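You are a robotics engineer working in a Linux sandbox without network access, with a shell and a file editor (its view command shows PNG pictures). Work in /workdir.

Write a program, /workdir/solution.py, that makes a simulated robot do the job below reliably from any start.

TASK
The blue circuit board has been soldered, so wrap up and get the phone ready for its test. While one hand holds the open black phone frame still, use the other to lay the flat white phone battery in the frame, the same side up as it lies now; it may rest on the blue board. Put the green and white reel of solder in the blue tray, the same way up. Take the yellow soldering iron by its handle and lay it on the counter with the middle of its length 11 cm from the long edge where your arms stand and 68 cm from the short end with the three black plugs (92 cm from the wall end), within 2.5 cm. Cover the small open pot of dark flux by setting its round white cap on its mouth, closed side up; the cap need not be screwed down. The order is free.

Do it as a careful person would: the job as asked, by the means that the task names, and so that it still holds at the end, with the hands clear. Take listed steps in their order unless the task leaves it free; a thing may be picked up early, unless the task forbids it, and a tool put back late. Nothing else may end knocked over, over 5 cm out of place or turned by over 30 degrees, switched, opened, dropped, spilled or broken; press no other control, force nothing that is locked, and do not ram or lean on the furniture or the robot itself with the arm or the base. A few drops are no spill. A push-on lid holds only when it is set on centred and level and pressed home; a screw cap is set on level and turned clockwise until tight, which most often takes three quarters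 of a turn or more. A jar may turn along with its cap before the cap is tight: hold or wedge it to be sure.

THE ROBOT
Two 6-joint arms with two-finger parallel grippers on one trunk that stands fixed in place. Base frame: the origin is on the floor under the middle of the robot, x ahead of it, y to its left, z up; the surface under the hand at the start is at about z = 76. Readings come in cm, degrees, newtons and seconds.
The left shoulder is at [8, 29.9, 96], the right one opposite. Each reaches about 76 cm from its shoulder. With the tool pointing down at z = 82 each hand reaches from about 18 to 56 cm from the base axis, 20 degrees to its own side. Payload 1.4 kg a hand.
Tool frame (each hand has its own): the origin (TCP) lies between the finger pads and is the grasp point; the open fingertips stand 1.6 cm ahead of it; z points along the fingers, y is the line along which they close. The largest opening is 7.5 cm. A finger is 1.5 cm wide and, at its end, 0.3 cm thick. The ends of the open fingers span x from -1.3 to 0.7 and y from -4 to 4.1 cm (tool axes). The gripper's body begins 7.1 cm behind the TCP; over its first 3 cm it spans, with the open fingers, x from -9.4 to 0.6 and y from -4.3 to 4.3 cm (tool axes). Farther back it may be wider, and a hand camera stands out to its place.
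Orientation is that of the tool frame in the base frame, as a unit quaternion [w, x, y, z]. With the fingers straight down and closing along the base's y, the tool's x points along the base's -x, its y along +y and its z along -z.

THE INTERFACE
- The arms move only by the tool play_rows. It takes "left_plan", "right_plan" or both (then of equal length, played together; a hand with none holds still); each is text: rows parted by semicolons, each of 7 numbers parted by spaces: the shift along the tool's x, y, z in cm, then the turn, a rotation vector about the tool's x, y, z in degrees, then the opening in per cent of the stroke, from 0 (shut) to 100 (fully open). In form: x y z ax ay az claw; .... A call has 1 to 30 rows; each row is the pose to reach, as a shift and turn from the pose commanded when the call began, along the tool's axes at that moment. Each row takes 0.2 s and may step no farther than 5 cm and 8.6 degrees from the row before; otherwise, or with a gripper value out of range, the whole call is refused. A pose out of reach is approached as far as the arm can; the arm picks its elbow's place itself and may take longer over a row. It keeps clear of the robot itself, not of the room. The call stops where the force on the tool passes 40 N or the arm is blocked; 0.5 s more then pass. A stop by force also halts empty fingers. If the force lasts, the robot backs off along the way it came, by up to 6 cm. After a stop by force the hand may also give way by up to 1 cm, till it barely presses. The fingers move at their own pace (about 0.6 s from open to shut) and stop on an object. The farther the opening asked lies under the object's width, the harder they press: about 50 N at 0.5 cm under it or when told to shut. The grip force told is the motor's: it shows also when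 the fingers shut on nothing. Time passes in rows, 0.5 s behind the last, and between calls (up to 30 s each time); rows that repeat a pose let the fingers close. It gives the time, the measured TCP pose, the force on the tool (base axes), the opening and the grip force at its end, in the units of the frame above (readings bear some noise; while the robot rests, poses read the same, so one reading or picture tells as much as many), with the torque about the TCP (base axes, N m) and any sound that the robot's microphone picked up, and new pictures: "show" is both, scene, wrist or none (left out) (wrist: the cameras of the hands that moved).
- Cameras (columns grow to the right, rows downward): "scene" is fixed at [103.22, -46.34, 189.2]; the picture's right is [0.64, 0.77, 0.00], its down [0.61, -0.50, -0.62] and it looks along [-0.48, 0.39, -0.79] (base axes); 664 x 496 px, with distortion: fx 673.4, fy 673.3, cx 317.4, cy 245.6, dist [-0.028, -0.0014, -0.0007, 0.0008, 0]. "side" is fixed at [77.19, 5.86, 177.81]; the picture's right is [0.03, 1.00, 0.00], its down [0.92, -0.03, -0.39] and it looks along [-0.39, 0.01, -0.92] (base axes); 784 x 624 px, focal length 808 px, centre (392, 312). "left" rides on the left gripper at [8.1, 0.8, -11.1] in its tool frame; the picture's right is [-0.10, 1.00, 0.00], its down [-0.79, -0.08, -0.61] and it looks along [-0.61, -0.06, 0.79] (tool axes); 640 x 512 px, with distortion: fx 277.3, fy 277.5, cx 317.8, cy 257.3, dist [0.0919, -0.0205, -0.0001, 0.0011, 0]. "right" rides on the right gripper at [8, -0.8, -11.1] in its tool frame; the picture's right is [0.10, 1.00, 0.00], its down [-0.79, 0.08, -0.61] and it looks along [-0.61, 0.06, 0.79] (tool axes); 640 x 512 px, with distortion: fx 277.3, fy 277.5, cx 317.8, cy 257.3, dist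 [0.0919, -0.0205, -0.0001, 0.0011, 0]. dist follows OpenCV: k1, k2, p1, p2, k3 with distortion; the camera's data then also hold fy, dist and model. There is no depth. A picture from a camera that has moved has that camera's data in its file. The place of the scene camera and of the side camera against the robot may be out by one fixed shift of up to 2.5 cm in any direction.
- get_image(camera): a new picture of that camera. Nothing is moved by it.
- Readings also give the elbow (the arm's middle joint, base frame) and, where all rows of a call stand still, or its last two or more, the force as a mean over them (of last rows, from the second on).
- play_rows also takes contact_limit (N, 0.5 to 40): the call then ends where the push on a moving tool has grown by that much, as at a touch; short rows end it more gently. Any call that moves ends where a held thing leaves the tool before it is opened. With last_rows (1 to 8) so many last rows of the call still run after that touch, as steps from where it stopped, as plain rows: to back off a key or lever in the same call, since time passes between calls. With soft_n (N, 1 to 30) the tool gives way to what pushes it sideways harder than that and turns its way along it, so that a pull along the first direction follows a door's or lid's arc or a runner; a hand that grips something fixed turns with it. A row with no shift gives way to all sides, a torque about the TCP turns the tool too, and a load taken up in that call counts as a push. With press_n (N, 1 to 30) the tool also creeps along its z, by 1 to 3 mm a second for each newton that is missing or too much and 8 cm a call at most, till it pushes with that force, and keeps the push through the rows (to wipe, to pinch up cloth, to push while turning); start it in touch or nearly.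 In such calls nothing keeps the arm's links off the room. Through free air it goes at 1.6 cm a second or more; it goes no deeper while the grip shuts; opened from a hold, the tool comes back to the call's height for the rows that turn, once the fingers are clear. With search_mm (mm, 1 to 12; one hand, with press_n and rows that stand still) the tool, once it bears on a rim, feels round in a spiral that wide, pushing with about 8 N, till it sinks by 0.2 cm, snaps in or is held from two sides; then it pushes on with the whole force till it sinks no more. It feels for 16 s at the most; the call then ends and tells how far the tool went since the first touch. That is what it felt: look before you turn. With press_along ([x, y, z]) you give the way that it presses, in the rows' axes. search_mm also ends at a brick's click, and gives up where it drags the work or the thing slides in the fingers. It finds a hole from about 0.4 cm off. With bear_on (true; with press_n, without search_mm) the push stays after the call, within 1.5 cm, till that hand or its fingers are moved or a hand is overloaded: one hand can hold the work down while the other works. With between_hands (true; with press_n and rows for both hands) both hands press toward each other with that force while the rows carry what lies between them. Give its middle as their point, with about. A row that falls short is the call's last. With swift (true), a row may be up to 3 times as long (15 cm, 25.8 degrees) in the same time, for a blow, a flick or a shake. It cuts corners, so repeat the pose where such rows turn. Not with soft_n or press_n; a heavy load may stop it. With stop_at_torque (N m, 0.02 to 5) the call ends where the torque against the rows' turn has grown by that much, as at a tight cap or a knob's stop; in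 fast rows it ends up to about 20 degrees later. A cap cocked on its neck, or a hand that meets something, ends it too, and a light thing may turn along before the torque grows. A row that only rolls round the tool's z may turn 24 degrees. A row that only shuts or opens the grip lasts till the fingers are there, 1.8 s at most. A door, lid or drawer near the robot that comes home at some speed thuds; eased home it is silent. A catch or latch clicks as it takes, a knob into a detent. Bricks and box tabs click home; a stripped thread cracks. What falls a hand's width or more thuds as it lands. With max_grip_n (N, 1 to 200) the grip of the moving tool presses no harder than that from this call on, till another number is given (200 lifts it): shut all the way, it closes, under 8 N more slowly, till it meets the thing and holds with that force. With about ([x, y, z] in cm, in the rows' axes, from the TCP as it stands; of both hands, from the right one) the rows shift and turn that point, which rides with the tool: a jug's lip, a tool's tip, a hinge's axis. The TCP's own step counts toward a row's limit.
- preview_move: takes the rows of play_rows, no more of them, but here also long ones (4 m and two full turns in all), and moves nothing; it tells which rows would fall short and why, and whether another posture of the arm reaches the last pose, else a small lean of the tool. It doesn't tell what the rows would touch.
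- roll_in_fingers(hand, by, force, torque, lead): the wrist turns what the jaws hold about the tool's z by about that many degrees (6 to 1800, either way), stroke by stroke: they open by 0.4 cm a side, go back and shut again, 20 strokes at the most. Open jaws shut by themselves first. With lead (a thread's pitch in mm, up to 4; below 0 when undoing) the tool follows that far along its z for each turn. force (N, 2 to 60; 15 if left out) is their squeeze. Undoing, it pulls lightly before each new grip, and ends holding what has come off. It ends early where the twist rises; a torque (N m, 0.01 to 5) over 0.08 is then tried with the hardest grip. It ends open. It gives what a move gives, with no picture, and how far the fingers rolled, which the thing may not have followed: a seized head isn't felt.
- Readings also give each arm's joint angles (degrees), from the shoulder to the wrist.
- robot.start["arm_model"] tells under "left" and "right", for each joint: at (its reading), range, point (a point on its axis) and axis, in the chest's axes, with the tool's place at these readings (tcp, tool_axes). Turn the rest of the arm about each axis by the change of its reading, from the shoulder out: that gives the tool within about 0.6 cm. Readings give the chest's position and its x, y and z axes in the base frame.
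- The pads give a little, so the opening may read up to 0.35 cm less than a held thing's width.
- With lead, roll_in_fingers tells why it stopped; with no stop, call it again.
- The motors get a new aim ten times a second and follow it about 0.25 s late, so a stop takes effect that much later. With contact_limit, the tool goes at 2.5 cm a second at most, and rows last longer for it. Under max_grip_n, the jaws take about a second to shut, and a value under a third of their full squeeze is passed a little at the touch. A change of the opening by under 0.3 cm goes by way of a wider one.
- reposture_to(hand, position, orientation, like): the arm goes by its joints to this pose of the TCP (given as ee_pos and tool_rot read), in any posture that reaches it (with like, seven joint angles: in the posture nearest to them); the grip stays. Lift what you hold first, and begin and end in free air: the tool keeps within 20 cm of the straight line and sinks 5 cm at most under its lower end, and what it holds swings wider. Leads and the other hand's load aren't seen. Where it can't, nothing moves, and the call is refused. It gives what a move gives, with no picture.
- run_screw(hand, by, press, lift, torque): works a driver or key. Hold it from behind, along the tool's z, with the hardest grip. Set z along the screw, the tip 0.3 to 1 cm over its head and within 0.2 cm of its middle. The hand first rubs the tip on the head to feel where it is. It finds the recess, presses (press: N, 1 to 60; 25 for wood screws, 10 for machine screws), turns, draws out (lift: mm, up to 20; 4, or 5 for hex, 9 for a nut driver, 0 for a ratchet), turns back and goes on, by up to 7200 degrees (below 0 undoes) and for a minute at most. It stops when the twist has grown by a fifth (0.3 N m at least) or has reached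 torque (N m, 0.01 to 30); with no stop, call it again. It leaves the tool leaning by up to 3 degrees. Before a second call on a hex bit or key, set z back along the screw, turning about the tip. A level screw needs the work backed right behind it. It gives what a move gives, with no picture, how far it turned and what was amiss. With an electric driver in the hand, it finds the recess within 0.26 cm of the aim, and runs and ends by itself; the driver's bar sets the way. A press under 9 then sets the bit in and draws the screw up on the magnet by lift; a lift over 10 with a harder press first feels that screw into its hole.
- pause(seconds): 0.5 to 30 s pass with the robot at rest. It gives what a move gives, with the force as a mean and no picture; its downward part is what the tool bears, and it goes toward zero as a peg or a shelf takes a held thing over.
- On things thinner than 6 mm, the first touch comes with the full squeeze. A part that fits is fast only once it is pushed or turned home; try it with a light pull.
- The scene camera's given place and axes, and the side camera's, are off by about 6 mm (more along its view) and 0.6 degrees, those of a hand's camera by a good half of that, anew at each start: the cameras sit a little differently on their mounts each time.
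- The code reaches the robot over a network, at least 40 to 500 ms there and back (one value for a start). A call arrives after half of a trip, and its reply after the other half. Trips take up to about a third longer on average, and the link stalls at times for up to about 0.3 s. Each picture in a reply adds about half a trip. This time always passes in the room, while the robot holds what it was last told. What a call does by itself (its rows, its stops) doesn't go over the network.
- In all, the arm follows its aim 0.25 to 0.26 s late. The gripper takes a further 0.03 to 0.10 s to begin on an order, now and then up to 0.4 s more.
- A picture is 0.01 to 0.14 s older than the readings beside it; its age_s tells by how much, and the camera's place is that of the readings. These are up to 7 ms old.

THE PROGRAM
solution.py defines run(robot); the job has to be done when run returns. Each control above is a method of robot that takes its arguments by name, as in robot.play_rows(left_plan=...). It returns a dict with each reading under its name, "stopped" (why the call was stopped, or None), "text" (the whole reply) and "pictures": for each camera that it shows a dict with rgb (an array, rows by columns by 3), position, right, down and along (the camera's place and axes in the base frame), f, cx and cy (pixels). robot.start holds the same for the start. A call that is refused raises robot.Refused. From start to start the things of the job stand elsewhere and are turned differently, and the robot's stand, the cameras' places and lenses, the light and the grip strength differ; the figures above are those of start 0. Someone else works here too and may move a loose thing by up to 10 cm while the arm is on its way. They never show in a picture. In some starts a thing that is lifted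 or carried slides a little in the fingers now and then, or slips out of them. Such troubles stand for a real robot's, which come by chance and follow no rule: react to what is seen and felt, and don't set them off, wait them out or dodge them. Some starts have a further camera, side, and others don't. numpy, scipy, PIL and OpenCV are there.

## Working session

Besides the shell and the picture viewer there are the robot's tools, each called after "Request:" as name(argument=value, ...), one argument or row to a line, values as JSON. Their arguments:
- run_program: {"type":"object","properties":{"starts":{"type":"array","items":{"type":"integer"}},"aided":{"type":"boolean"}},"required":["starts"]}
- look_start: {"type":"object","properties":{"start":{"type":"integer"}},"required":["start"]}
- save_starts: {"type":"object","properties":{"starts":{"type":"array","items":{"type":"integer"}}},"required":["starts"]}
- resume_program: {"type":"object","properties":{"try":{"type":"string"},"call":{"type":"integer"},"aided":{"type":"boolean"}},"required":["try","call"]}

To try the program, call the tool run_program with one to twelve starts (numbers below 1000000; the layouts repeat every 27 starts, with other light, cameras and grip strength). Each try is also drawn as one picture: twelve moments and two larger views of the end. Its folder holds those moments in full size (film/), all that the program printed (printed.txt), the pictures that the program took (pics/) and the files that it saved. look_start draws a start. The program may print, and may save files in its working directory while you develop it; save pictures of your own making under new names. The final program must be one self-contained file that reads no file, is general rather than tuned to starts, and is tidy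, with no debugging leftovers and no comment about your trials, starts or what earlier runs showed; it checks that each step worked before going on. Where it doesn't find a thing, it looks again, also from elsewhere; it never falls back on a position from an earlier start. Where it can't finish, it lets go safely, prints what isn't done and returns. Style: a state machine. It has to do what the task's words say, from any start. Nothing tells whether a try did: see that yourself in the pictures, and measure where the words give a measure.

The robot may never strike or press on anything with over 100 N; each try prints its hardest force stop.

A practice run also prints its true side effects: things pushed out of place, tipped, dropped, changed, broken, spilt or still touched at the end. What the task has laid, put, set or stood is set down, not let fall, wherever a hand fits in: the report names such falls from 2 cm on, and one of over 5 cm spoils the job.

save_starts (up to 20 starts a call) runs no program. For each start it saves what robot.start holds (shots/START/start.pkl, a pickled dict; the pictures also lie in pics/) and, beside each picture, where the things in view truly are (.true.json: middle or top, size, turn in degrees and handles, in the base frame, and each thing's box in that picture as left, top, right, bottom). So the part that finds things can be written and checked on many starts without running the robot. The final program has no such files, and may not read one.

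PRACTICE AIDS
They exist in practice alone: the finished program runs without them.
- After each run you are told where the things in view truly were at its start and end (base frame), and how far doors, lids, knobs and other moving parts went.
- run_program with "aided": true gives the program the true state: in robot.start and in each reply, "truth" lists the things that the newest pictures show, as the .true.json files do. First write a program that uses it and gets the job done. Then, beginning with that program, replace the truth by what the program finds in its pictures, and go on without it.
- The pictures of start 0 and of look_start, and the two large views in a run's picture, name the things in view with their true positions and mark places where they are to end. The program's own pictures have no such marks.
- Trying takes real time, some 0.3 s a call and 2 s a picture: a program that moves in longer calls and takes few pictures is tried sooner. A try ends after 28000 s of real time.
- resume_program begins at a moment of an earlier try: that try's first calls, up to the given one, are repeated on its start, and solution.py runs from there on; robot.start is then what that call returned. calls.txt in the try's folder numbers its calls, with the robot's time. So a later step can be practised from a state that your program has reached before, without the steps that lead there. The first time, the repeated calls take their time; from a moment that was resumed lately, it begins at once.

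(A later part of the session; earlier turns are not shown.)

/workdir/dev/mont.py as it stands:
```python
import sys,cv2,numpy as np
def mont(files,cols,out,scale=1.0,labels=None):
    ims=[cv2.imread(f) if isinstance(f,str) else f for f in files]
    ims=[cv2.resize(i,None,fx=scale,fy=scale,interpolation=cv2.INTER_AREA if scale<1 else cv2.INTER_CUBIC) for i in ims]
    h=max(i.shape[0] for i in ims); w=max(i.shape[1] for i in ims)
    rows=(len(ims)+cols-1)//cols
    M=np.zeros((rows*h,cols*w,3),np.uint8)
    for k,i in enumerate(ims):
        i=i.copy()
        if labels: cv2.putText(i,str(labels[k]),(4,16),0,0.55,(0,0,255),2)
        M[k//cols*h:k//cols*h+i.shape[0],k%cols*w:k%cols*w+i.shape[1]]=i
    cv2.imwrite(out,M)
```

```bash
cd /workdir && ls -R dev | head -50 && cat dev/parts/10_head.py dev/parts/20_arm.py
```

```text
dev:
a1.py
a2.py
a3.py
a4.py
a5.py
a6.py
e1.py
e2.npy
e2.py
e3.py
explib.py
kin.py
lay.py
logwrap.py
mont.py
off.py
parts
reach.py
s1.py
sfm.py
sil.pkl
sol_built.py
t1.py
t2.py
t3.py
t4.py
t5.py
t6.py
t7.py
t8.py
truecam.py
vis0.py

dev/parts:
10_head.py
20_arm.py
30_view.py
40_calib.py
50_find.py
import cv2
import numpy as np
from scipy.optimize import least_squares

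COUNTER = 76.0  # height of the counter top


# ---------------------------------------------------------------- geometry

def turn(vector):
    """Rotation matrix of a rotation vector in radians."""
    return cv2.Rodrigues(np.asarray(vector, float))[0]


def turn_vector(matrix):
    """Rotation vector of a rotation matrix."""
    sine = np.array([matrix[2, 1] - matrix[1, 2], matrix[0, 2] - matrix[2, 0], matrix[1, 0] - matrix[0, 1]]) / 2
    size = np.linalg.norm(sine)
    angle = np.arctan2(size, (np.trace(matrix) - 1) / 2)
    if angle > 3:
        return cv2.Rodrigues(np.ascontiguousarray(matrix))[0].ravel()
    return sine * (angle / size if size > 1e-12 else 1)


def pose(position=(0, 0, 0), rotation=np.eye(3)):
    result = np.eye(4)
    result[:3, :3], result[:3, 3] = rotation, position
    return result


def small_pose(values):
    return pose(values[:3], turn(values[3:]))


def pose_vector(transform):
    return np.r_[transform[:3, 3], turn_vector(transform[:3, :3])]


def pose_about(point, vector):
    rotation = turn(vector)
    return pose(point - rotation @ point, rotation)


def apply(transform, points):
    return points @ transform[:3, :3].T + transform[:3, 3]


def nearest_rotation(columns):
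    u, _, v = np.linalg.svd(np.array(columns, float).T)
    return u @ v


def flat_pose(x, y, yaw=0.0, z=COUNTER):
    """Pose of a thing that lies flat, yaw in degrees."""
    return pose((x, y, z), turn((0, 0, np.radians(yaw))))


def yaw_of(transform):
    return np.degrees(np.arctan2(transform[1, 0], transform[0, 0]))


def tool_pose(position, yaw=0.0, lean=0.0, roll=0.0):
    """Fingers down, then swung sideways by roll, forward by lean and round the vertical by yaw."""
    yaw, lean, roll = np.radians([yaw, lean, roll])
    return pose(position, turn((0, 0, yaw)) @ turn((0, -lean, 0)) @ turn((roll, 0, 0)) @ np.diag([-1.0, 1, -1]))


def shifted(transform, x=0.0, y=0.0, z=0.0):
    return pose((x, y, z)) @ transform


def difference(start, end):
    """Distance in cm and angle in degrees between two poses."""
    return (np.linalg.norm(end[:3, 3] - start[:3, 3]),
            np.degrees(np.linalg.norm(turn_vector(start[:3, :3].T @ end[:3, :3]))))


# ---------------------------------------------------------------- the arms

class Arm:
    """Kinematics of one arm, with the errors that part its readings from its true pose."""

    # One standard deviation of: joint offsets, shift and tilt of the arm's foot, shift and tilt of the camera.
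    SPREAD = np.r_[np.radians([1, 0.7, 0.7, 2.5, 2.5, 2.5]), [0.7] * 3, np.radians([0.5] * 3),
                   [0.25, 0.25, 0.4], np.radians([0.4] * 3)]

    def __init__(self, side, start):
        model = start["arm_model"][side]
        chest = np.array(start["chest position"], float)
        self.side = side
        self.region = (28, 78, -25, 62) if side == "left" else (28, 78, -82, 25)  # of the counter that it can see
        self.used = [i for i, axis in enumerate(model["axis"]) if any(axis)]
        self.zero = np.radians(model["at"])[self.used]
        self.limits = np.radians(model["range"])[self.used]
        self.axes = np.array(model["axis"])[self.used]
        self.axes /= np.linalg.norm(self.axes, axis=1, keepdims=True)
        self.points = np.array(model["point"])[self.used] + chest
        self.home = pose(model["tcp"] + chest, nearest_rotation(model["tool_axes"]))
        self.errors = np.zeros(len(self.SPREAD))
        self.opening = 100.0
        self.update(start)

    def update(self, reply):
        w, *vector = reply[self.side + "_tool_rot"]
        angle = 2 * np.arctan2(np.linalg.norm(vector), w)
        self.read = pose(reply[self.side + "_ee_pos"], turn(np.array(vector) * angle / np.linalg.norm(vector)))
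        self.joints = np.radians(reply[self.side + "_joint angles"])[self.used]
        self.gap = reply[self.side + "_finger_gap"]
        self.force = np.array(reply[self.side + "_wrist_force"])

    def forward(self, joints):
        """Tool pose and Jacobian of the flawless arm."""
        chain, axes, points = np.eye(4), [], []
        for axis, point, angle in zip(self.axes, self.points, joints - self.zero):
            axes.append(chain[:3, :3] @ axis)
            points.append(apply(chain, point))
            chain = chain @ pose_about(point, axis * angle)
        tool = chain @ self.home
        return tool, np.vstack([np.cross(axes, tool[:3, 3] - np.array(points)).T, np.transpose(axes)])

    def inverse(self, target, joints=None):
        """Joint angles at which the flawless arm has this pose, and by how much it falls short."""
        joints = np.radians([0, 45, 70, 50, 90, 0]) if joints is None else joints
        weight = np.array([1, 1, 1, 20, 20, 20])
        for _ in range(25):
            tool, jacobian = self.forward(joints)
            miss = weight * np.r_[target[:3, 3] - tool[:3, 3], turn_vector(target[:3, :3] @ tool[:3, :3].T)]
            if np.linalg.norm(miss) < 1e-3:
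                break
            jacobian = jacobian * weight[:, None]
            step = np.linalg.solve(jacobian.T @ jacobian + 0.3 * np.eye(6), jacobian.T @ miss)
            joints = np.clip(joints + step * min(1, 0.5 / np.abs(step).max()), *self.limits.T)
        return joints, np.linalg.norm(miss)

    def foot(self, errors):
        return shifted(pose_about(self.points[1], errors[9:12]), *errors[6:9])

    def correction(self, joints, errors):
        """The transform that takes a pose as read to the true one."""
        return self.foot(errors) @ self.forward(joints + errors[:6])[0] @ np.linalg.inv(self.forward(joints)[0])

    @property
    def tool(self):
        return self.correction(self.joints, self.errors) @ self.read

    def joints_for(self, target, near=None):
        """Joint readings at which the tool truly has this pose, and by how much it falls short."""
        joints, short = self.inverse(np.linalg.inv(self.foot(self.errors)) @ target, near)
        return joints - self.errors[:6], short

    def reading_for(self, target):
        """The pose that is read when the tool truly has this one."""
        return np.linalg.inv(self.correction(self.joints_for(target)[0], self.errors)) @ target
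```

```bash
cd /workdir && cat dev/parts/30_view.py dev/parts/40_calib.py
```

```text
# ---------------------------------------------------------------- pictures

class Grid:
    """A patch of the counter as a picture from above: rows along x, columns along y."""

    def __init__(self, x0, x1, y0, y1, step=0.1):
        self.origin, self.step = np.array([x0, y0], float), step
        self.shape = (round((x1 - x0) / step), round((y1 - y0) / step))
        self.x = (x0 + step * np.arange(self.shape[0], dtype=np.float32))[:, None]
        self.y = (y0 + step * np.arange(self.shape[1], dtype=np.float32))[None, :]

    @classmethod
    def around(cls, point, radius, step=0.1):
        return cls(point[0] - radius, point[0] + radius, point[1] - radius, point[1] + radius, step)

    def place(self, row, column):
        return self.origin + self.step * np.stack([row, column], -1)

    def cell(self, points):
        """Nearest row and column of these points."""
        index = np.round((points[..., :2] - self.origin) / self.step).astype(int)
        return tuple(np.moveaxis(np.clip(index, 0, np.array(self.shape) - 1), -1, 0))

    def blur(self, image, size):
        return cv2.GaussianBlur(image, (0, 0), size / self.step)

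    def disc(self, diameter):
        return cv2.getStructuringElement(cv2.MORPH_ELLIPSE, (int(diameter / self.step) | 1,) * 2)


def gripper_solids(gap):
    """Corners of the two fingers and of the gripper's body, in the tool frame."""
    finger = np.array([(x, y + gap / 2, z) for z, xs, ys in ((1.6, (-0.6, 0.7), (0, 0.35)), (-7.1, (-9.4, 0.7), (0, 3.0)))
                       for x in xs for y in ys])
    body = np.array([(x, y, z) for x in (-9.4, 1.0) for y in (-6, 6) for z in (-6.4, -14)])
    return [finger, finger * (1, -1, 1), body]


class View:
    """A picture of a hand's camera, freed of distortion, and the pose that it was taken from."""

    SPREAD = np.r_[[0.04] * 3, np.radians([0.08] * 3)]  # of the errors that the arm's calibration leaves

    def __init__(self, arm, picture):
        self.arm, self.joints, self.gap = arm, arm.joints, arm.gap
        self.read_tool, self.errors = arm.read, np.zeros(6)
        self.read = pose(picture["position"], nearest_rotation([picture[k] for k in ("right", "down", "along")]))
        self.lens = np.array([[picture["f"], 0, picture["cx"]], [0, picture.get("fy", picture["f"]), picture["cy"]], [0, 0, 1]])
        size = picture["rgb"].shape[1::-1]
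        maps = cv2.initUndistortRectifyMap(self.lens, np.array(picture.get("dist", np.zeros(5)), float), None,
                                           self.lens, size, cv2.CV_32FC1)
        self.rgb = cv2.remap(picture["rgb"], *maps, cv2.INTER_CUBIC, borderMode=cv2.BORDER_REPLICATE).astype(np.float32)
        self.clear = cv2.remap(np.ones(size[::-1], np.uint8), *maps, cv2.INTER_NEAREST)
        self.settle()
        for solid in gripper_solids(arm.gap):
            self.hide(apply(self.tool, solid))
        self.rgb /= self.counter_colour()

    def camera_at(self, errors):
        return self.arm.correction(self.joints, errors) @ self.read @ small_pose(errors[12:]) @ small_pose(self.errors)

    def settle(self):
        """Take over the arm's present calibration."""
        self.camera = self.camera_at(self.arm.errors)
        self.tool = self.arm.correction(self.joints, self.arm.errors) @ self.read_tool

    def project(self, points, camera=None):
        camera = self.camera if camera is None else camera
        local = (points - camera[:3, 3]) @ camera[:3, :3] @ self.lens.T
        return local[..., :2] / np.maximum(local[..., 2:], 0.5)

    def hide(self, corners, margin=9):
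        """Mark what lies behind this convex solid as unseen."""
        hull = cv2.convexHull(self.project(corners).astype(np.int32))
        cv2.fillConvexPoly(self.clear, hull, 0)
        cv2.polylines(self.clear, [hull], True, 0, 2 * margin)

    def sample(self, image, pixels):
        pixels = pixels.astype(np.float32).reshape(len(pixels), -1, 2)
        return cv2.remap(image, pixels, None, cv2.INTER_LINEAR)

    def from_above(self, grid, height=0.0):
        """The picture laid onto a level plane, and its pixels per cm there (0 where it shows nothing)."""
        position = self.camera[:3, 3]
        corner = np.r_[grid.origin, COUNTER + height] - position
        mapping = self.lens @ self.camera[:3, :3].T @ np.c_[(0, grid.step, 0), (grid.step, 0, 0), corner]
        rgb, clear = (cv2.warpPerspective(image, mapping, grid.shape[::-1], flags=kind | cv2.WARP_INVERSE_MAP)
                      for image, kind in ((self.rgb, cv2.INTER_LINEAR), (self.clear, cv2.INTER_NEAREST)))
        x, y, drop = grid.x - np.float32(position[0]), grid.y - np.float32(position[1]), np.float32(-corner[2])
        along = self.camera[:3, 2].astype(np.float32)
        square = x * x + y * y + drop * drop
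        ahead = x * along[0] + y * along[1] - drop * along[2] > 0
        return rgb, np.float32(self.lens[0, 0]) * drop / square * (clear & ahead & (square < (3.2 * drop) ** 2))

    def counter_colour(self):
        """The counter is the commonest bright thing in sight."""
        rgb, detail = self.from_above(Grid(*self.arm.region, 0.5))
        seen = rgb[detail > 0.25 * detail.max()] if detail.any() else self.rgb.reshape(-1, 3)
        least = seen.min(1)
        return np.median(seen[least >= np.percentile(least, 60)], axis=0) + 1


def mosaic(views, grid, height):
    """All views blended on a level plane, the sharpest counting most, and where any of them sees it."""
    total, weight = np.zeros((*grid.shape, 3), np.float32), np.zeros(grid.shape, np.float32)
    for view in views:
        rgb, detail = view.from_above(grid, height)
        total += rgb * detail[..., None] ** 3
        weight += detail ** 3
    return (total + 1e-3) / (weight[..., None] + 1e-3), weight > 2.5 ** 3


# ---------------------------------------------------------------- self-calibration

def on_counter(rgb, seen, grid):
    """What is seen beyond the counter's near edge: all that lies behind a patch of bare counter."""
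    bare = cv2.morphologyEx(np.uint8((rgb.mean(2) > 0.75) & seen), cv2.MORPH_OPEN, grid.disc(1.8))
    return seen & (np.maximum.accumulate(bare, axis=0) > 0)


class Texture:
    """The marks on the counter as one view shows them from above."""

    def __init__(self, view):
        self.view = view
        self.grid = grid = Grid(*view.arm.region)
        rgb, detail = view.from_above(grid)
        grey = np.maximum(rgb.mean(2), 0)
        seen = np.float32(on_counter(rgb, detail > 3, grid))
        shade = grid.blur(np.log(grey + 0.07), 0.09)
        marks = (shade - grid.blur(shade * seen, 0.6) / (grid.blur(seen, 0.6) + 1e-3)) * seen
        self.image = np.uint8(np.clip(128 + 50 * marks / (np.sqrt(grid.blur(marks ** 2, 0.6)) + 0.04), 0, 255))
        self.mask = cv2.erode(np.uint8(seen), np.ones((15, 15)))
        corners = cv2.goodFeaturesToTrack(self.image, 500, 0.015, 6, mask=self.mask, blockSize=7)
        self.corners = np.zeros((0, 2), np.float32) if corners is None else corners[:, 0]
        self.pale = grid.blur(grey, 0.5) > 0.75
        self.looks = None

    def rays(self, corners):
        """Directions, in the camera's frame, in which these corners lie."""
        points = np.c_[self.grid.place(corners[:, 1], corners[:, 0]), np.full(len(corners), COUNTER)]
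        return apply(np.linalg.inv(self.view.camera), points)

    @staticmethod
    def at(image, corners):
        return image[tuple(corners[:, ::-1].astype(int).T)]

    def descriptors(self):
        if self.looks is None:
            points = [cv2.KeyPoint(float(x), float(y), 4.5, 0) for x, y in self.corners]
            self.looks = cv2.SIFT_create().compute(self.image, points)[1]
        return self.looks

    def recognise(self, other):
        """Pairs of corners that look alike and lie up to some centimetres apart."""
        a, b = self.descriptors(), other.descriptors()
        unlike = (a * a).sum(1)[:, None] + (b * b).sum(1) - 2 * a @ b.T
        unlike[np.linalg.norm(self.corners[:, None] - other.corners, axis=2) > 70] = 1e9
        best = unlike.argmin(1)
        good = (unlike.argmin(0)[best] == np.arange(len(a))) & (unlike.min(1) < 300 ** 2)
        here, there = self.corners[good], other.corners[best[good]]
        if len(here) < 10:
            return here[:0], there[:0]
        agree = cv2.estimateAffine2D(here, there, ransacReprojThreshold=4)[1].ravel() > 0
        return here[agree], there[agree]

    def track(self, other):
        """Pairs of corners that nearly coincide, to a fraction of a pixel."""
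        here = self.corners[self.at(other.mask, self.corners) > 0]
        if len(here) == 0:
            return here, here
        window = dict(winSize=(13, 13), maxLevel=1)
        there, found, unlike = cv2.calcOpticalFlowPyrLK(self.image, other.image, here, None, **window)
        back = cv2.calcOpticalFlowPyrLK(other.image, self.image, there, None, **window)[0]
        patches = [np.array([cv2.getRectSubPix(texture.image, (11, 11), tuple(map(float, corner))).ravel()
                             for corner in corners], float) for texture, corners in ((self, here), (other, there))]
        a, b = (patch - patch.mean(1, keepdims=True) for patch in patches)
        alike = (a * b).sum(1) / np.sqrt((a * a).sum(1) * (b * b).sum(1) + 1)
        good = (found.ravel() > 0) & (alike > 0.8) & (np.linalg.norm(back - here, axis=1) < 0.4)
        return here[good], there[good]


def shared_marks(views, match):
    """For each mark that two views show: their indices, their rays, and whether it seems part of the counter."""
    textures = [Texture(view) for view in views]
    found = [(np.zeros((0, 2), int), np.zeros((0, 2, 3)), np.zeros(0, bool))]
    for i, a in enumerate(textures):
        for j, b in enumerate(textures[:i]):
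            here, there = match(a, b) if len(a.corners) and len(b.corners) else ((), ())
            if len(here) >= 8:
                found.append((np.tile((i, j), (len(here), 1)), np.stack([a.rays(here), b.rays(there)], 1), a.at(a.pale, here)))
    return [np.concatenate(part) for part in zip(*found)]


def mark_misses(cameras, rays):
    """For each mark, how far its two rays pass each other and how far apart they meet the counter."""
    rays = np.einsum("nkij,nkj->nki", cameras[..., :3, :3], rays)
    slopes = rays[..., :2] / -rays[..., 2:]
    hits = cameras[..., :2, 3] + slopes * (cameras[..., 2:3, 3] - COUNTER)
    apart, parallax = hits[:, 0] - hits[:, 1], slopes[:, 0] - slopes[:, 1]
    parallax /= np.linalg.norm(parallax, axis=1, keepdims=True) + 1e-9
    return np.c_[apart[:, 0] * parallax[:, 1] - apart[:, 1] * parallax[:, 0], (apart * parallax).sum(1)]


def fingertip_misses(views):
    """A function of the arm's errors: how far, in pixels, the fingertips are from where the pictures show them."""
    view = views[0]
    tips = np.array([(0.55, side * (view.gap / 2 + 0.18), 1.55) for side in (-1, 1)])
    tips = apply(np.linalg.inv(view.read) @ view.read_tool, tips)
    brightest = np.max([each.rgb.mean(2) for each in views], axis=0)
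    seen = []
    for corner in view.project(tips, np.eye(4)).astype(int) - 35:
        window = brightest[corner[1]:corner[1] + 80, corner[0]:corner[0] + 70]
        labels = cv2.connectedComponents(np.uint8(cv2.resize(window, None, fx=4, fy=4) < 0.58))[1]
        rows, columns = np.nonzero(labels == np.bincount(labels[labels > 0]).argmax())
        top = rows < rows.min() + 8
        seen.append(corner + (np.array([columns[top].mean(), rows.min() + 4]) - 1.5) / 4)
    return lambda errors: (view.project(tips, small_pose(errors[12:])) - seen).ravel()


def slopes_of(function, values, step=1e-5):
    """Derivatives of a function by each of these values, along a last axis."""
    base = function(values)
    return np.stack([(function(values + step * unit) - base) / step for unit in np.eye(len(values))], -1)


def adjust(arm, views, tips, marks, tolerances):
    """Fit the arm's errors, and a little slack for each view, so that the marks agree between the views."""
    pairs, rays, pale = marks
    owners, own = [arm, *views], len(arm.errors)
    spread = np.concatenate([owner.SPREAD for owner in owners])
    motion = np.zeros((len(views), 6, len(spread)))
    motion[..., own:] = np.eye(6 * len(views)).reshape(len(views), 6, -1)
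    for block, view in zip(motion, views):
        undo = np.linalg.inv(view.camera)
        block[:, :own] = slopes_of(lambda errors: pose_vector(undo @ view.camera_at(errors)), arm.errors)
    for tolerance in np.repeat(tolerances, 3):
        cameras = np.array([view.camera for view in views])[pairs]
        misses = mark_misses(cameras, rays)
        local = slopes_of(lambda v: mark_misses(cameras @ [small_pose(v[:6]), small_pose(v[6:])], rays), np.zeros(12))
        rows = local[..., :6] @ motion[pairs[:, 0]] + local[..., 6:] @ motion[pairs[:, 1]]
        trust = np.cumprod(1 / (1 + (misses / tolerance) ** 2), axis=1) * 0.5 / tolerance
        trust[:, 1] *= np.where(pale | (misses[:, 1] < 0), 1, 0.15)  # other marks may lie higher, but never lower
        rows = np.vstack([(rows * trust[..., None]).reshape(-1, len(spread)), np.diag(1 / spread),
                          np.pad(slopes_of(tips, arm.errors), ((0, 0), (0, len(spread) - own))) / 0.4])
        errors = np.concatenate([owner.errors for owner in owners])
        errors -= np.linalg.solve(rows.T @ rows, rows.T @ np.r_[(misses * trust).ravel(), errors / spread, tips(arm.errors) / 0.4])
        for owner, values in zip(owners, np.split(errors, range(own, len(errors), 6))):
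            owner.errors = values
        for view in views:
            view.settle()


def calibrate(arm, views):
    """Learn the arm's errors from pictures taken with open fingers. Tells whether the pictures then agree."""
    tips = fingertip_misses(views)
    for match, tolerances in ((Texture.recognise, (4, 1.5, 0.6, 0.3)), (Texture.track, (0.4, 0.2, 0.1)), (Texture.track, (0.1, 0.06))):
        marks = shared_marks(views, match)
        if len(marks[0]) < 50:
            return False
        adjust(arm, views, tips, marks, tolerances)
    misses = mark_misses(np.array([view.camera for view in views])[marks[0]], marks[1])
    arm.dbg = (len(misses), np.median(np.abs(misses[:, 0])), np.sum(np.abs(misses).max(1) < 0.08), np.bincount(marks[0].ravel()))
    return np.median(np.abs(misses[:, 0])) < 0.1


def join(arm, views, other_views):
    """Shift one arm's foot so that its views meet the other arm's where both see the counter."""
    grid, reach = Grid(28, 76, -30, 30, 0.15), 28
    images = []
    for group in (other_views, views):
        rgb, seen = mosaic(group, grid, 0.5)
        inside = cv2.erode(np.float32(on_counter(rgb, seen, grid)), grid.disc(1.5))
        images.append((grid.blur(rgb, 0.15) - grid.blur(rgb, 0.8)) * inside[..., None])
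    match = cv2.matchTemplate(images[0], images[1][reach:-reach, reach:-reach], cv2.TM_CCORR)
    arm.errors[6:8] += (np.array(np.unravel_index(match.argmax(), match.shape)) - reach) * grid.step
    for view in views:
        view.settle()
```

```bash
cd /workdir && cat dev/parts/50_find.py; cat dev/s1.py dev/logwrap.py dev/off.py
```

```text
# ---------------------------------------------------------------- finding things

def ramp(values, low, high):
    return np.clip((values - low) / (high - low), 0, 1)


def traits(rgb, seen, grid):
    """How much each place of a mosaic has of each trait, from 0 to 1."""
    red, green, blue = cv2.split(np.maximum(rgb, 0))
    grey, most = (red + green + blue) / 3, np.maximum(np.maximum(red, green), blue) + 0.05
    smooth = grid.blur(grey, 0.06)
    ink = cv2.morphologyEx(smooth, cv2.MORPH_BLACKHAT, grid.disc(0.7))
    white = ramp(grey, 0.5, 0.75) * ramp((most - np.minimum(np.minimum(red, green), blue)) / most, 0.35, 0.2)
    found = {
        "blue": ramp((blue - red) / most, 0.2, 0.4) * ramp((blue - green) / most, 0.03, 0.12),
        "green": ramp((green - np.maximum(red, blue)) / most, 0.05, 0.2),
        "yellow": ramp((green - blue) / most, 0.2, 0.4) * ramp((red - green) / most, 0.0, 0.1) * ramp(red, 0.3, 0.5),
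        "dark": ramp(most, 0.65, 0.35),
        "white": white,
        "print": cv2.dilate(ramp(ink, 0.02, 0.09), grid.disc(0.5)) * white,
    }
    found = {name: np.where(seen, image, np.float32(0.5)) for name, image in found.items()}
    found.update({"no " + name: 1 - image for name, image in found.items()})
    slope = np.dstack(np.gradient(np.log(smooth + 0.1), grid.step)) * cv2.erode(np.float32(seen), np.ones((5, 5)))[..., None]
    found["darker outside"] = -slope / (np.linalg.norm(slope, axis=2, keepdims=True) + 0.12)
    found["lighter outside"] = -found["darker outside"]
    return found


class Box:
    """A rectangle with round corners, whose middle lies on the x axis of a thing."""

    def __init__(self, length, width, radius=0.0, middle=0.0):
        self.half, self.radius, self.middle = np.array([length, width]) / 2, radius, middle

    def distance(self, x, y):
        """From the outline, negative inside."""
        x, y = np.abs(x - self.middle) - self.half[0] + self.radius, np.abs(y) - self.half[1] + self.radius
        return np.hypot(np.maximum(x, 0), np.maximum(y, 0)) + np.minimum(np.maximum(x, y), 0) - self.radius

    def outline(self, step=0.2):
        """Points of the outline and their outward normals."""
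        core, points, normals = self.half - self.radius, [], []
        for quarter, (sign_x, sign_y) in enumerate(((1, 1), (-1, 1), (-1, -1), (1, -1))):
            corner = core * (sign_x, sign_y)
            for angle in quarter * np.pi / 2 + np.arange(0, np.pi / 2, step / max(self.radius, 1e-3)):
                normals.append(np.array([np.cos(angle), np.sin(angle)]))
                points.append(corner + self.radius * normals[-1])
            normal = np.round([np.cos((quarter + 1) * np.pi / 2), np.sin((quarter + 1) * np.pi / 2)])
            for run in np.arange(0, 2 * core[quarter % 2], step):
                normals.append(normal)
                points.append(corner + self.radius * normal + run * np.array([-normal[1], normal[0]]))
        return np.array(points) + (self.middle, 0), np.array(normals)


def disc(diameter):
    return Box(diameter, diameter, diameter / 2)


class Kind:
    """What a thing looks like from above.

    Each sign is a trait that holds between two distances from the outline of a box. They are sought on the
    plane at height `level`. `rim` is an edge of the top face, darker outside (1) or inside (-1), for a fine fit.
    """

    def __init__(self, name, body, height, level, period, step, least, signs, rim=None):
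        self.name, self.body, self.height, self.level = name, body, height, level
        self.period, self.step, self.least, self.signs, self.rim = period, step, least, signs, rim
        self.reach = np.linalg.norm(body.half) + 1.5

    def scores(self, found, grid, yaw):
        """How well the thing, turned so, fits at each place of the grid."""
        along = np.arange(-round(self.reach / grid.step), round(self.reach / grid.step) + 1) * grid.step
        x, y = along[:, None], along[None, :]
        cos, sin = np.cos(np.radians(yaw)), np.sin(np.radians(yaw))
        result = 1.0
        for trait, box, inner, outer in self.signs:
            distance = box.distance(cos * x + sin * y, cos * y - sin * x)
            area = np.clip(np.minimum(distance - inner, outer - distance) / grid.step + 0.5, 0, 1)
            area = area / area.sum()
            if found[trait].ndim == 2:
                mean = cv2.filter2D(found[trait], -1, area)
            else:
                mean = sum(cv2.filter2D(np.ascontiguousarray(found[trait][..., axis]), -1, area * normal)
                           for axis, normal in enumerate(np.gradient(distance, grid.step)))
            result = result * np.maximum(mean, 0)
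        return result

    def best(self, views, grid, yaws, base, allowed=True):
        found = traits(*mosaic(views, grid, base + self.level), grid)
        best = (-1, None)
        for yaw in yaws:
            scores = self.scores(found, grid, yaw) * allowed
            if scores.max() > best[0]:
                best = (scores.max(), flat_pose(*grid.place(*np.unravel_index(scores.argmax(), scores.shape)), yaw, COUNTER + base))
        return best

    def search(self, views, centre, radius, base=0.0):
        """Score and pose of the best fit within this radius, for a thing that stands `base` over the counter."""
        grid = Grid.around(centre, radius + self.reach, self.step)
        yaw_step = np.degrees(2 * self.step / (self.reach - 1.5))
        yaws = np.arange(0, self.period, yaw_step) if self.period else [0]
        score, place = self.best(views, grid, yaws, base, np.hypot(grid.x - centre[0], grid.y - centre[1]) <= radius)
        grid = Grid.around(place[:2, 3], 1 + self.reach, self.step / 2.5)
        yaws = yaw_of(place) + np.linspace(-0.8, 0.8, 9) * yaw_step if self.period else [0]
        return self.best(views, grid, yaws, base, np.hypot(grid.x - place[0, 3], grid.y - place[1, 3]) <= 1)


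def kinds():
    tray, reel, frame = Box(10, 16, 1.0), disc(5.4), Box(15.6, 8.6, 1.0)
    battery, cap, mouth = Box(6.3, 4.5, 0.1), disc(3.45), disc(2.6)
    handle, grip, collar = Box(12.6, 1.6, 0.5, -4.0), Box(12.6, 2.4, 0.5, -4.0), Box(1.3, 1.4, 0.3, 2.95)
    return (
        Kind("tray", tray, 1.6, 0.8, 180, 0.3, 0.45,
             [("blue", tray, -9, 0), ("no blue", tray, 0, 1.2), ("no blue", Box(1, 14, 0, 5.8), -9, 0), ("no blue", Box(1, 14, 0, -5.8), -9, 0)]),
        Kind("reel", reel, 3.0, 3.0, 0, 0.15, 0.2, [("green", reel, -0.45, 0), ("white", reel, -1.9, -0.55), ("dark", reel, -9, -2.3)],
             rim=(disc(4.5), 1)),
        Kind("iron", Box(26.9, 2.2, 0.5), 2.2, 1.1, 360, 0.3, 0.25,
             [("yellow", handle, -9, 0), ("no yellow", grip, 0, 0.9), ("dark", collar, -9, 0)]),
        Kind("frame", frame, 0.7, 0.35, 180, 0.25, 0.25,
             [("dark", frame, -0.7, 0), ("no dark", frame, 0, 0.8), ("no white", frame, -9, 0), ("no dark", frame, -1.7, -1.0)]),
        Kind("battery", battery, 0.55, 0.55, 180, 0.12, 0.1,
             [("darker outside", battery, -0.1, 0.1), ("white", battery, -9, 0), ("print", battery, -9, -0.5)], rim=(battery, 1)),
        Kind("cap", cap, 0.95, 0.95, 0, 0.1, 0.2,
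             [("darker outside", cap, -0.08, 0.08), ("white", cap, -9, -0.1), ("no print", cap, -9, -0.4)], rim=(cap, 1)),
        Kind("pot", disc(3.1), 4.7, 4.7, 0, 0.1, 0.25,
             [("lighter outside", mouth, -0.15, 0.15), ("dark", mouth, -9, -0.25), ("no dark", mouth, 0.2, 0.5)], rim=(mouth, -1)),
    )


TRAY, REEL, IRON, FRAME, BATTERY, CAP, POT = kinds()


def rim_offsets(kind, place, view, span):
    """Points and normals of a thing's rim, how far outward of each the picture has an edge, and how sure that is."""
    box, polarity = kind.rim
    points, normals = box.outline()
    points = apply(place, np.c_[points, np.full(len(points), kind.height)])
    normals = normals @ place[:3, :2].T
    tangents = np.cross(place[:3, 2], normals)
    pixels = view.project(points)
    outward, along = ((view.project(points + 0.01 * way) - pixels) / 0.01 for way in (normals, tangents))
    along /= np.linalg.norm(along, axis=1, keepdims=True) + 1e-9
    across = along[:, ::-1] * (1, -1)
    detail = (across * outward).sum(1)
    across, detail = across * np.sign(detail)[:, None], np.abs(detail) + 1e-6
    steps = np.arange(-14, 14.1, 0.5)
    probes = pixels[:, None] + across[:, None] * steps[:, None]
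    shade = sum(view.sample(view.rgb, probes + along[:, None] * side).mean(2) for side in (-1, 0, 1)) / 3
    clear = view.sample(np.float32(view.clear), probes) > 0.99
    fall = polarity * (shade[:, :-4] - shade[:, 4:]) * (clear[:, :-4] & clear[:, 4:])
    offsets = steps[2:-2] / detail[:, None]
    peaks = (fall > np.roll(fall, 1, 1)) & (fall >= np.roll(fall, -1, 1)) & (np.abs(steps[2:-2]) < 12.5)
    index = (np.sqrt(np.maximum(fall, 0)) * peaks * np.exp(-(offsets / span) ** 2 / 2)).argmax(1)
    before, peak, after = (fall[np.arange(len(fall)), np.clip(index + k, 0, fall.shape[1] - 1)] for k in (-1, 0, 1))
    offset = (steps[2:-2][index] + 0.25 * (after - before) / np.maximum(2 * peak - before - after, 1e-6)) / detail
    return points, normals, offset, ramp(peak, 0.01, 0.08) * (index > 0) * (detail > 3) * detail


def fit_rim(kind, place, views, height_spread=0.3):
    """The pose at which a thing's rim meets the edges in these views."""
    height = place[2, 3]
    for span in (0.25, 0.2, 0.12, 0.08, 0.06, 0.06):
        rows, misses = [np.diag([1, 1, 1 / height_spread, 10])], [[0, 0, (height - place[2, 3]) / height_spread, 0]]
        for view in views:
            points, normals, offsets, weight = rim_offsets(kind, place, view, span)
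            rays = points - view.camera[:3, 3]
            rise = -(normals * rays).sum(1) / (rays @ place[:3, 2])
            spin = np.cross(points - place[:3, 3], normals)[:, 2]
            weight = weight * 0.5 / (1 + (offsets / span) ** 2)
            rows.append(np.c_[normals[:, :2], rise, spin] * weight[:, None])
            misses.append(offsets * weight)
        step = np.linalg.lstsq(np.vstack(rows), np.concatenate(misses), rcond=None)[0]
        place = pose(place[:3, 3] + step[:3], turn((0, 0, step[3])) @ place[:3, :3])
    return place


def counter_corner(views):
    """Pose of the counter's near corner at the plug end: x points across the counter, y along its edge."""
    grid = Grid(*views[0].arm.region)
    rgb, seen = mosaic(views, grid, 0.0)
    grey = grid.blur(rgb.mean(2), 0.08)
    rise = np.clip(np.gradient(grey, axis=0), -0.03, 0.03) * cv2.erode(np.float32(seen), np.ones((5, 5)))
    x, y, best = grid.x + 0 * grid.y, grid.y + 0 * grid.x, (-np.inf, 0, 0)
    for angle in np.radians(np.arange(-12, 12.01, 0.15)):
        lines = np.round((x * np.cos(angle) + y * np.sin(angle)) / grid.step).astype(int).ravel()
        votes = np.bincount(lines, rise.ravel())
        best = max(best, (votes.max(), votes.argmax() * grid.step, angle))
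    strength, edge, angle = best
    corner = flat_pose(0, 0, np.degrees(angle), 0) @ pose((edge, 0, COUNTER))

    along = np.arange(grid.y.min() + 2, 0, grid.step)
    strip = grid.cell(apply(corner, np.array([[(u, v, 0) for u in np.arange(0.8, 6, 0.2)] for v in along])))
    top = np.maximum(ramp(grey, 0.7, 0.88), traits(rgb, seen, grid)["blue"])
    end = np.cumsum(((0.55 - top) * seen)[strip].mean(1)).argmax()
    if strength < 8 or end < 30 or seen[strip][end - 20:end + 20].mean() < 0.6:
        return None
    return corner @ pose((0, along[end], 0))

SURVEY = [
    (((40, 32, 98), 0, 0), ((40, -16, 98), 0, 0)),
    (((49, 36, 95), 0, 6), ((49, -16, 94), 20, 10)),
    (((54, 36, 91), 10, 20), ((47, -6, 91), 65, 20)),
    (((49, 22, 92), 55, 10), ((50, -24, 91), 0, 15)),
    (((47, 32, 91), -65, 15), ((55, -34, 93), 0, 20)),
    (((48, 14, 94), -20, 9), ((47, -30, 94), -45, 5)),
    (((55, 10, 91), -25, 25), ((44, -50, 95), -25, 5)),
    (((41, 13, 96), 0, 1), ((38, -48, 98), -15, 0)),
]
def run(robot):
    arms=[Arm(s,robot.start) for s in ('left','right')]
    for st in SURVEY:
        D={}
        for a,s in zip(arms,st):
            d=np.linalg.inv(a.read)@tool_pose(*s); D[a.side]=np.r_[d[:3,3],np.degrees(turn_vector(d[:3,:3]))]
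        n=int(max(np.ceil(max(np.linalg.norm(d[:3])/4.5,np.linalg.norm(d[3:])/8)) for d in D.values()))
        o=robot.play_rows(show='wrist',**{h+'_plan':'; '.join(' '.join('%.3f'%v for v in [*(d*min(i,n)/n),100]) for i in range(1,n+2)) for h,d in D.items()})
        for a in arms: a.update(o)
        if o['stopped']: print(o['stopped'])


import pickle as _pickle


class _Logged:
    def __init__(self, robot):
        self._robot, self.start, self.Refused = robot, robot.start, robot.Refused
        self.log = [("start", {}, self._pack(robot.start))]
        self.truth = {}
        self._note(robot.start)

    def _note(self, reply):
        for t in reply.get("truth") or []:
            if "centre" in t:
                self.truth[t["name"]] = t

    @staticmethod
    def _pack(reply):
        out = dict(reply)
        out["pictures"] = {k: dict(v, rgb=cv2.imencode(".png", v["rgb"])[1]) for k, v in (reply.get("pictures") or {}).items()}
        return out

    def __getattr__(self, name):
        def call(**k):
            reply = getattr(self._robot, name)(**k)
            self.log.append((name, k, self._pack(reply)))
            self._note(reply)
            return reply
        return call


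_run = run


def run(robot):
    logged = _Logged(robot)
    try:
        _run(logged)
    finally:
        _pickle.dump(logged.log, open("log.pkl", "wb"))
import sys,pickle,time,glob,os,importlib.util
import numpy as np,cv2
np.set_printoptions(precision=2,suppress=True,linewidth=220)
src=''.join(open(f).read() for f in sorted(glob.glob('/workdir/dev/parts/*.py')))
open('/workdir/dev/sol_built.py','w').write(src)
sys.path.insert(0,'/workdir/dev')
from sol_built import *
import sol_built as S
from mont import mont
def load(run):
    L=pickle.load(open(run+'/log.pkl','rb'))
    for n,k,o in L:
        for p in o['pictures'].values():
            if p['rgb'].ndim<3: p['rgb']=cv2.imdecode(p['rgb'],1)
    return L
def truth(L,upto=None):
    T={}
    for n,k,o in L[:upto]:
        for t in o.get('truth') or []:
            if 'centre' in t: T[t['name']]=t
    return T
def mkviews(L,lo=1,hi=None,arms=None):
    arms=arms or {s:Arm(s,L[0][2]) for s in('left','right')};V=[]
    for i,(n,k,o) in list(enumerate(L))[:hi]:
        if 'left_ee_pos' in o:
            for a in arms.values(): a.update(o)
        if i>=lo:
            for c,p in o['pictures'].items():
                if c in arms: V.append(View(arms[c],p));V[-1].i=i
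    return arms,V
def u8(rgb): return np.uint8(np.clip(rgb[...,::-1]*210,0,255)).copy()
```

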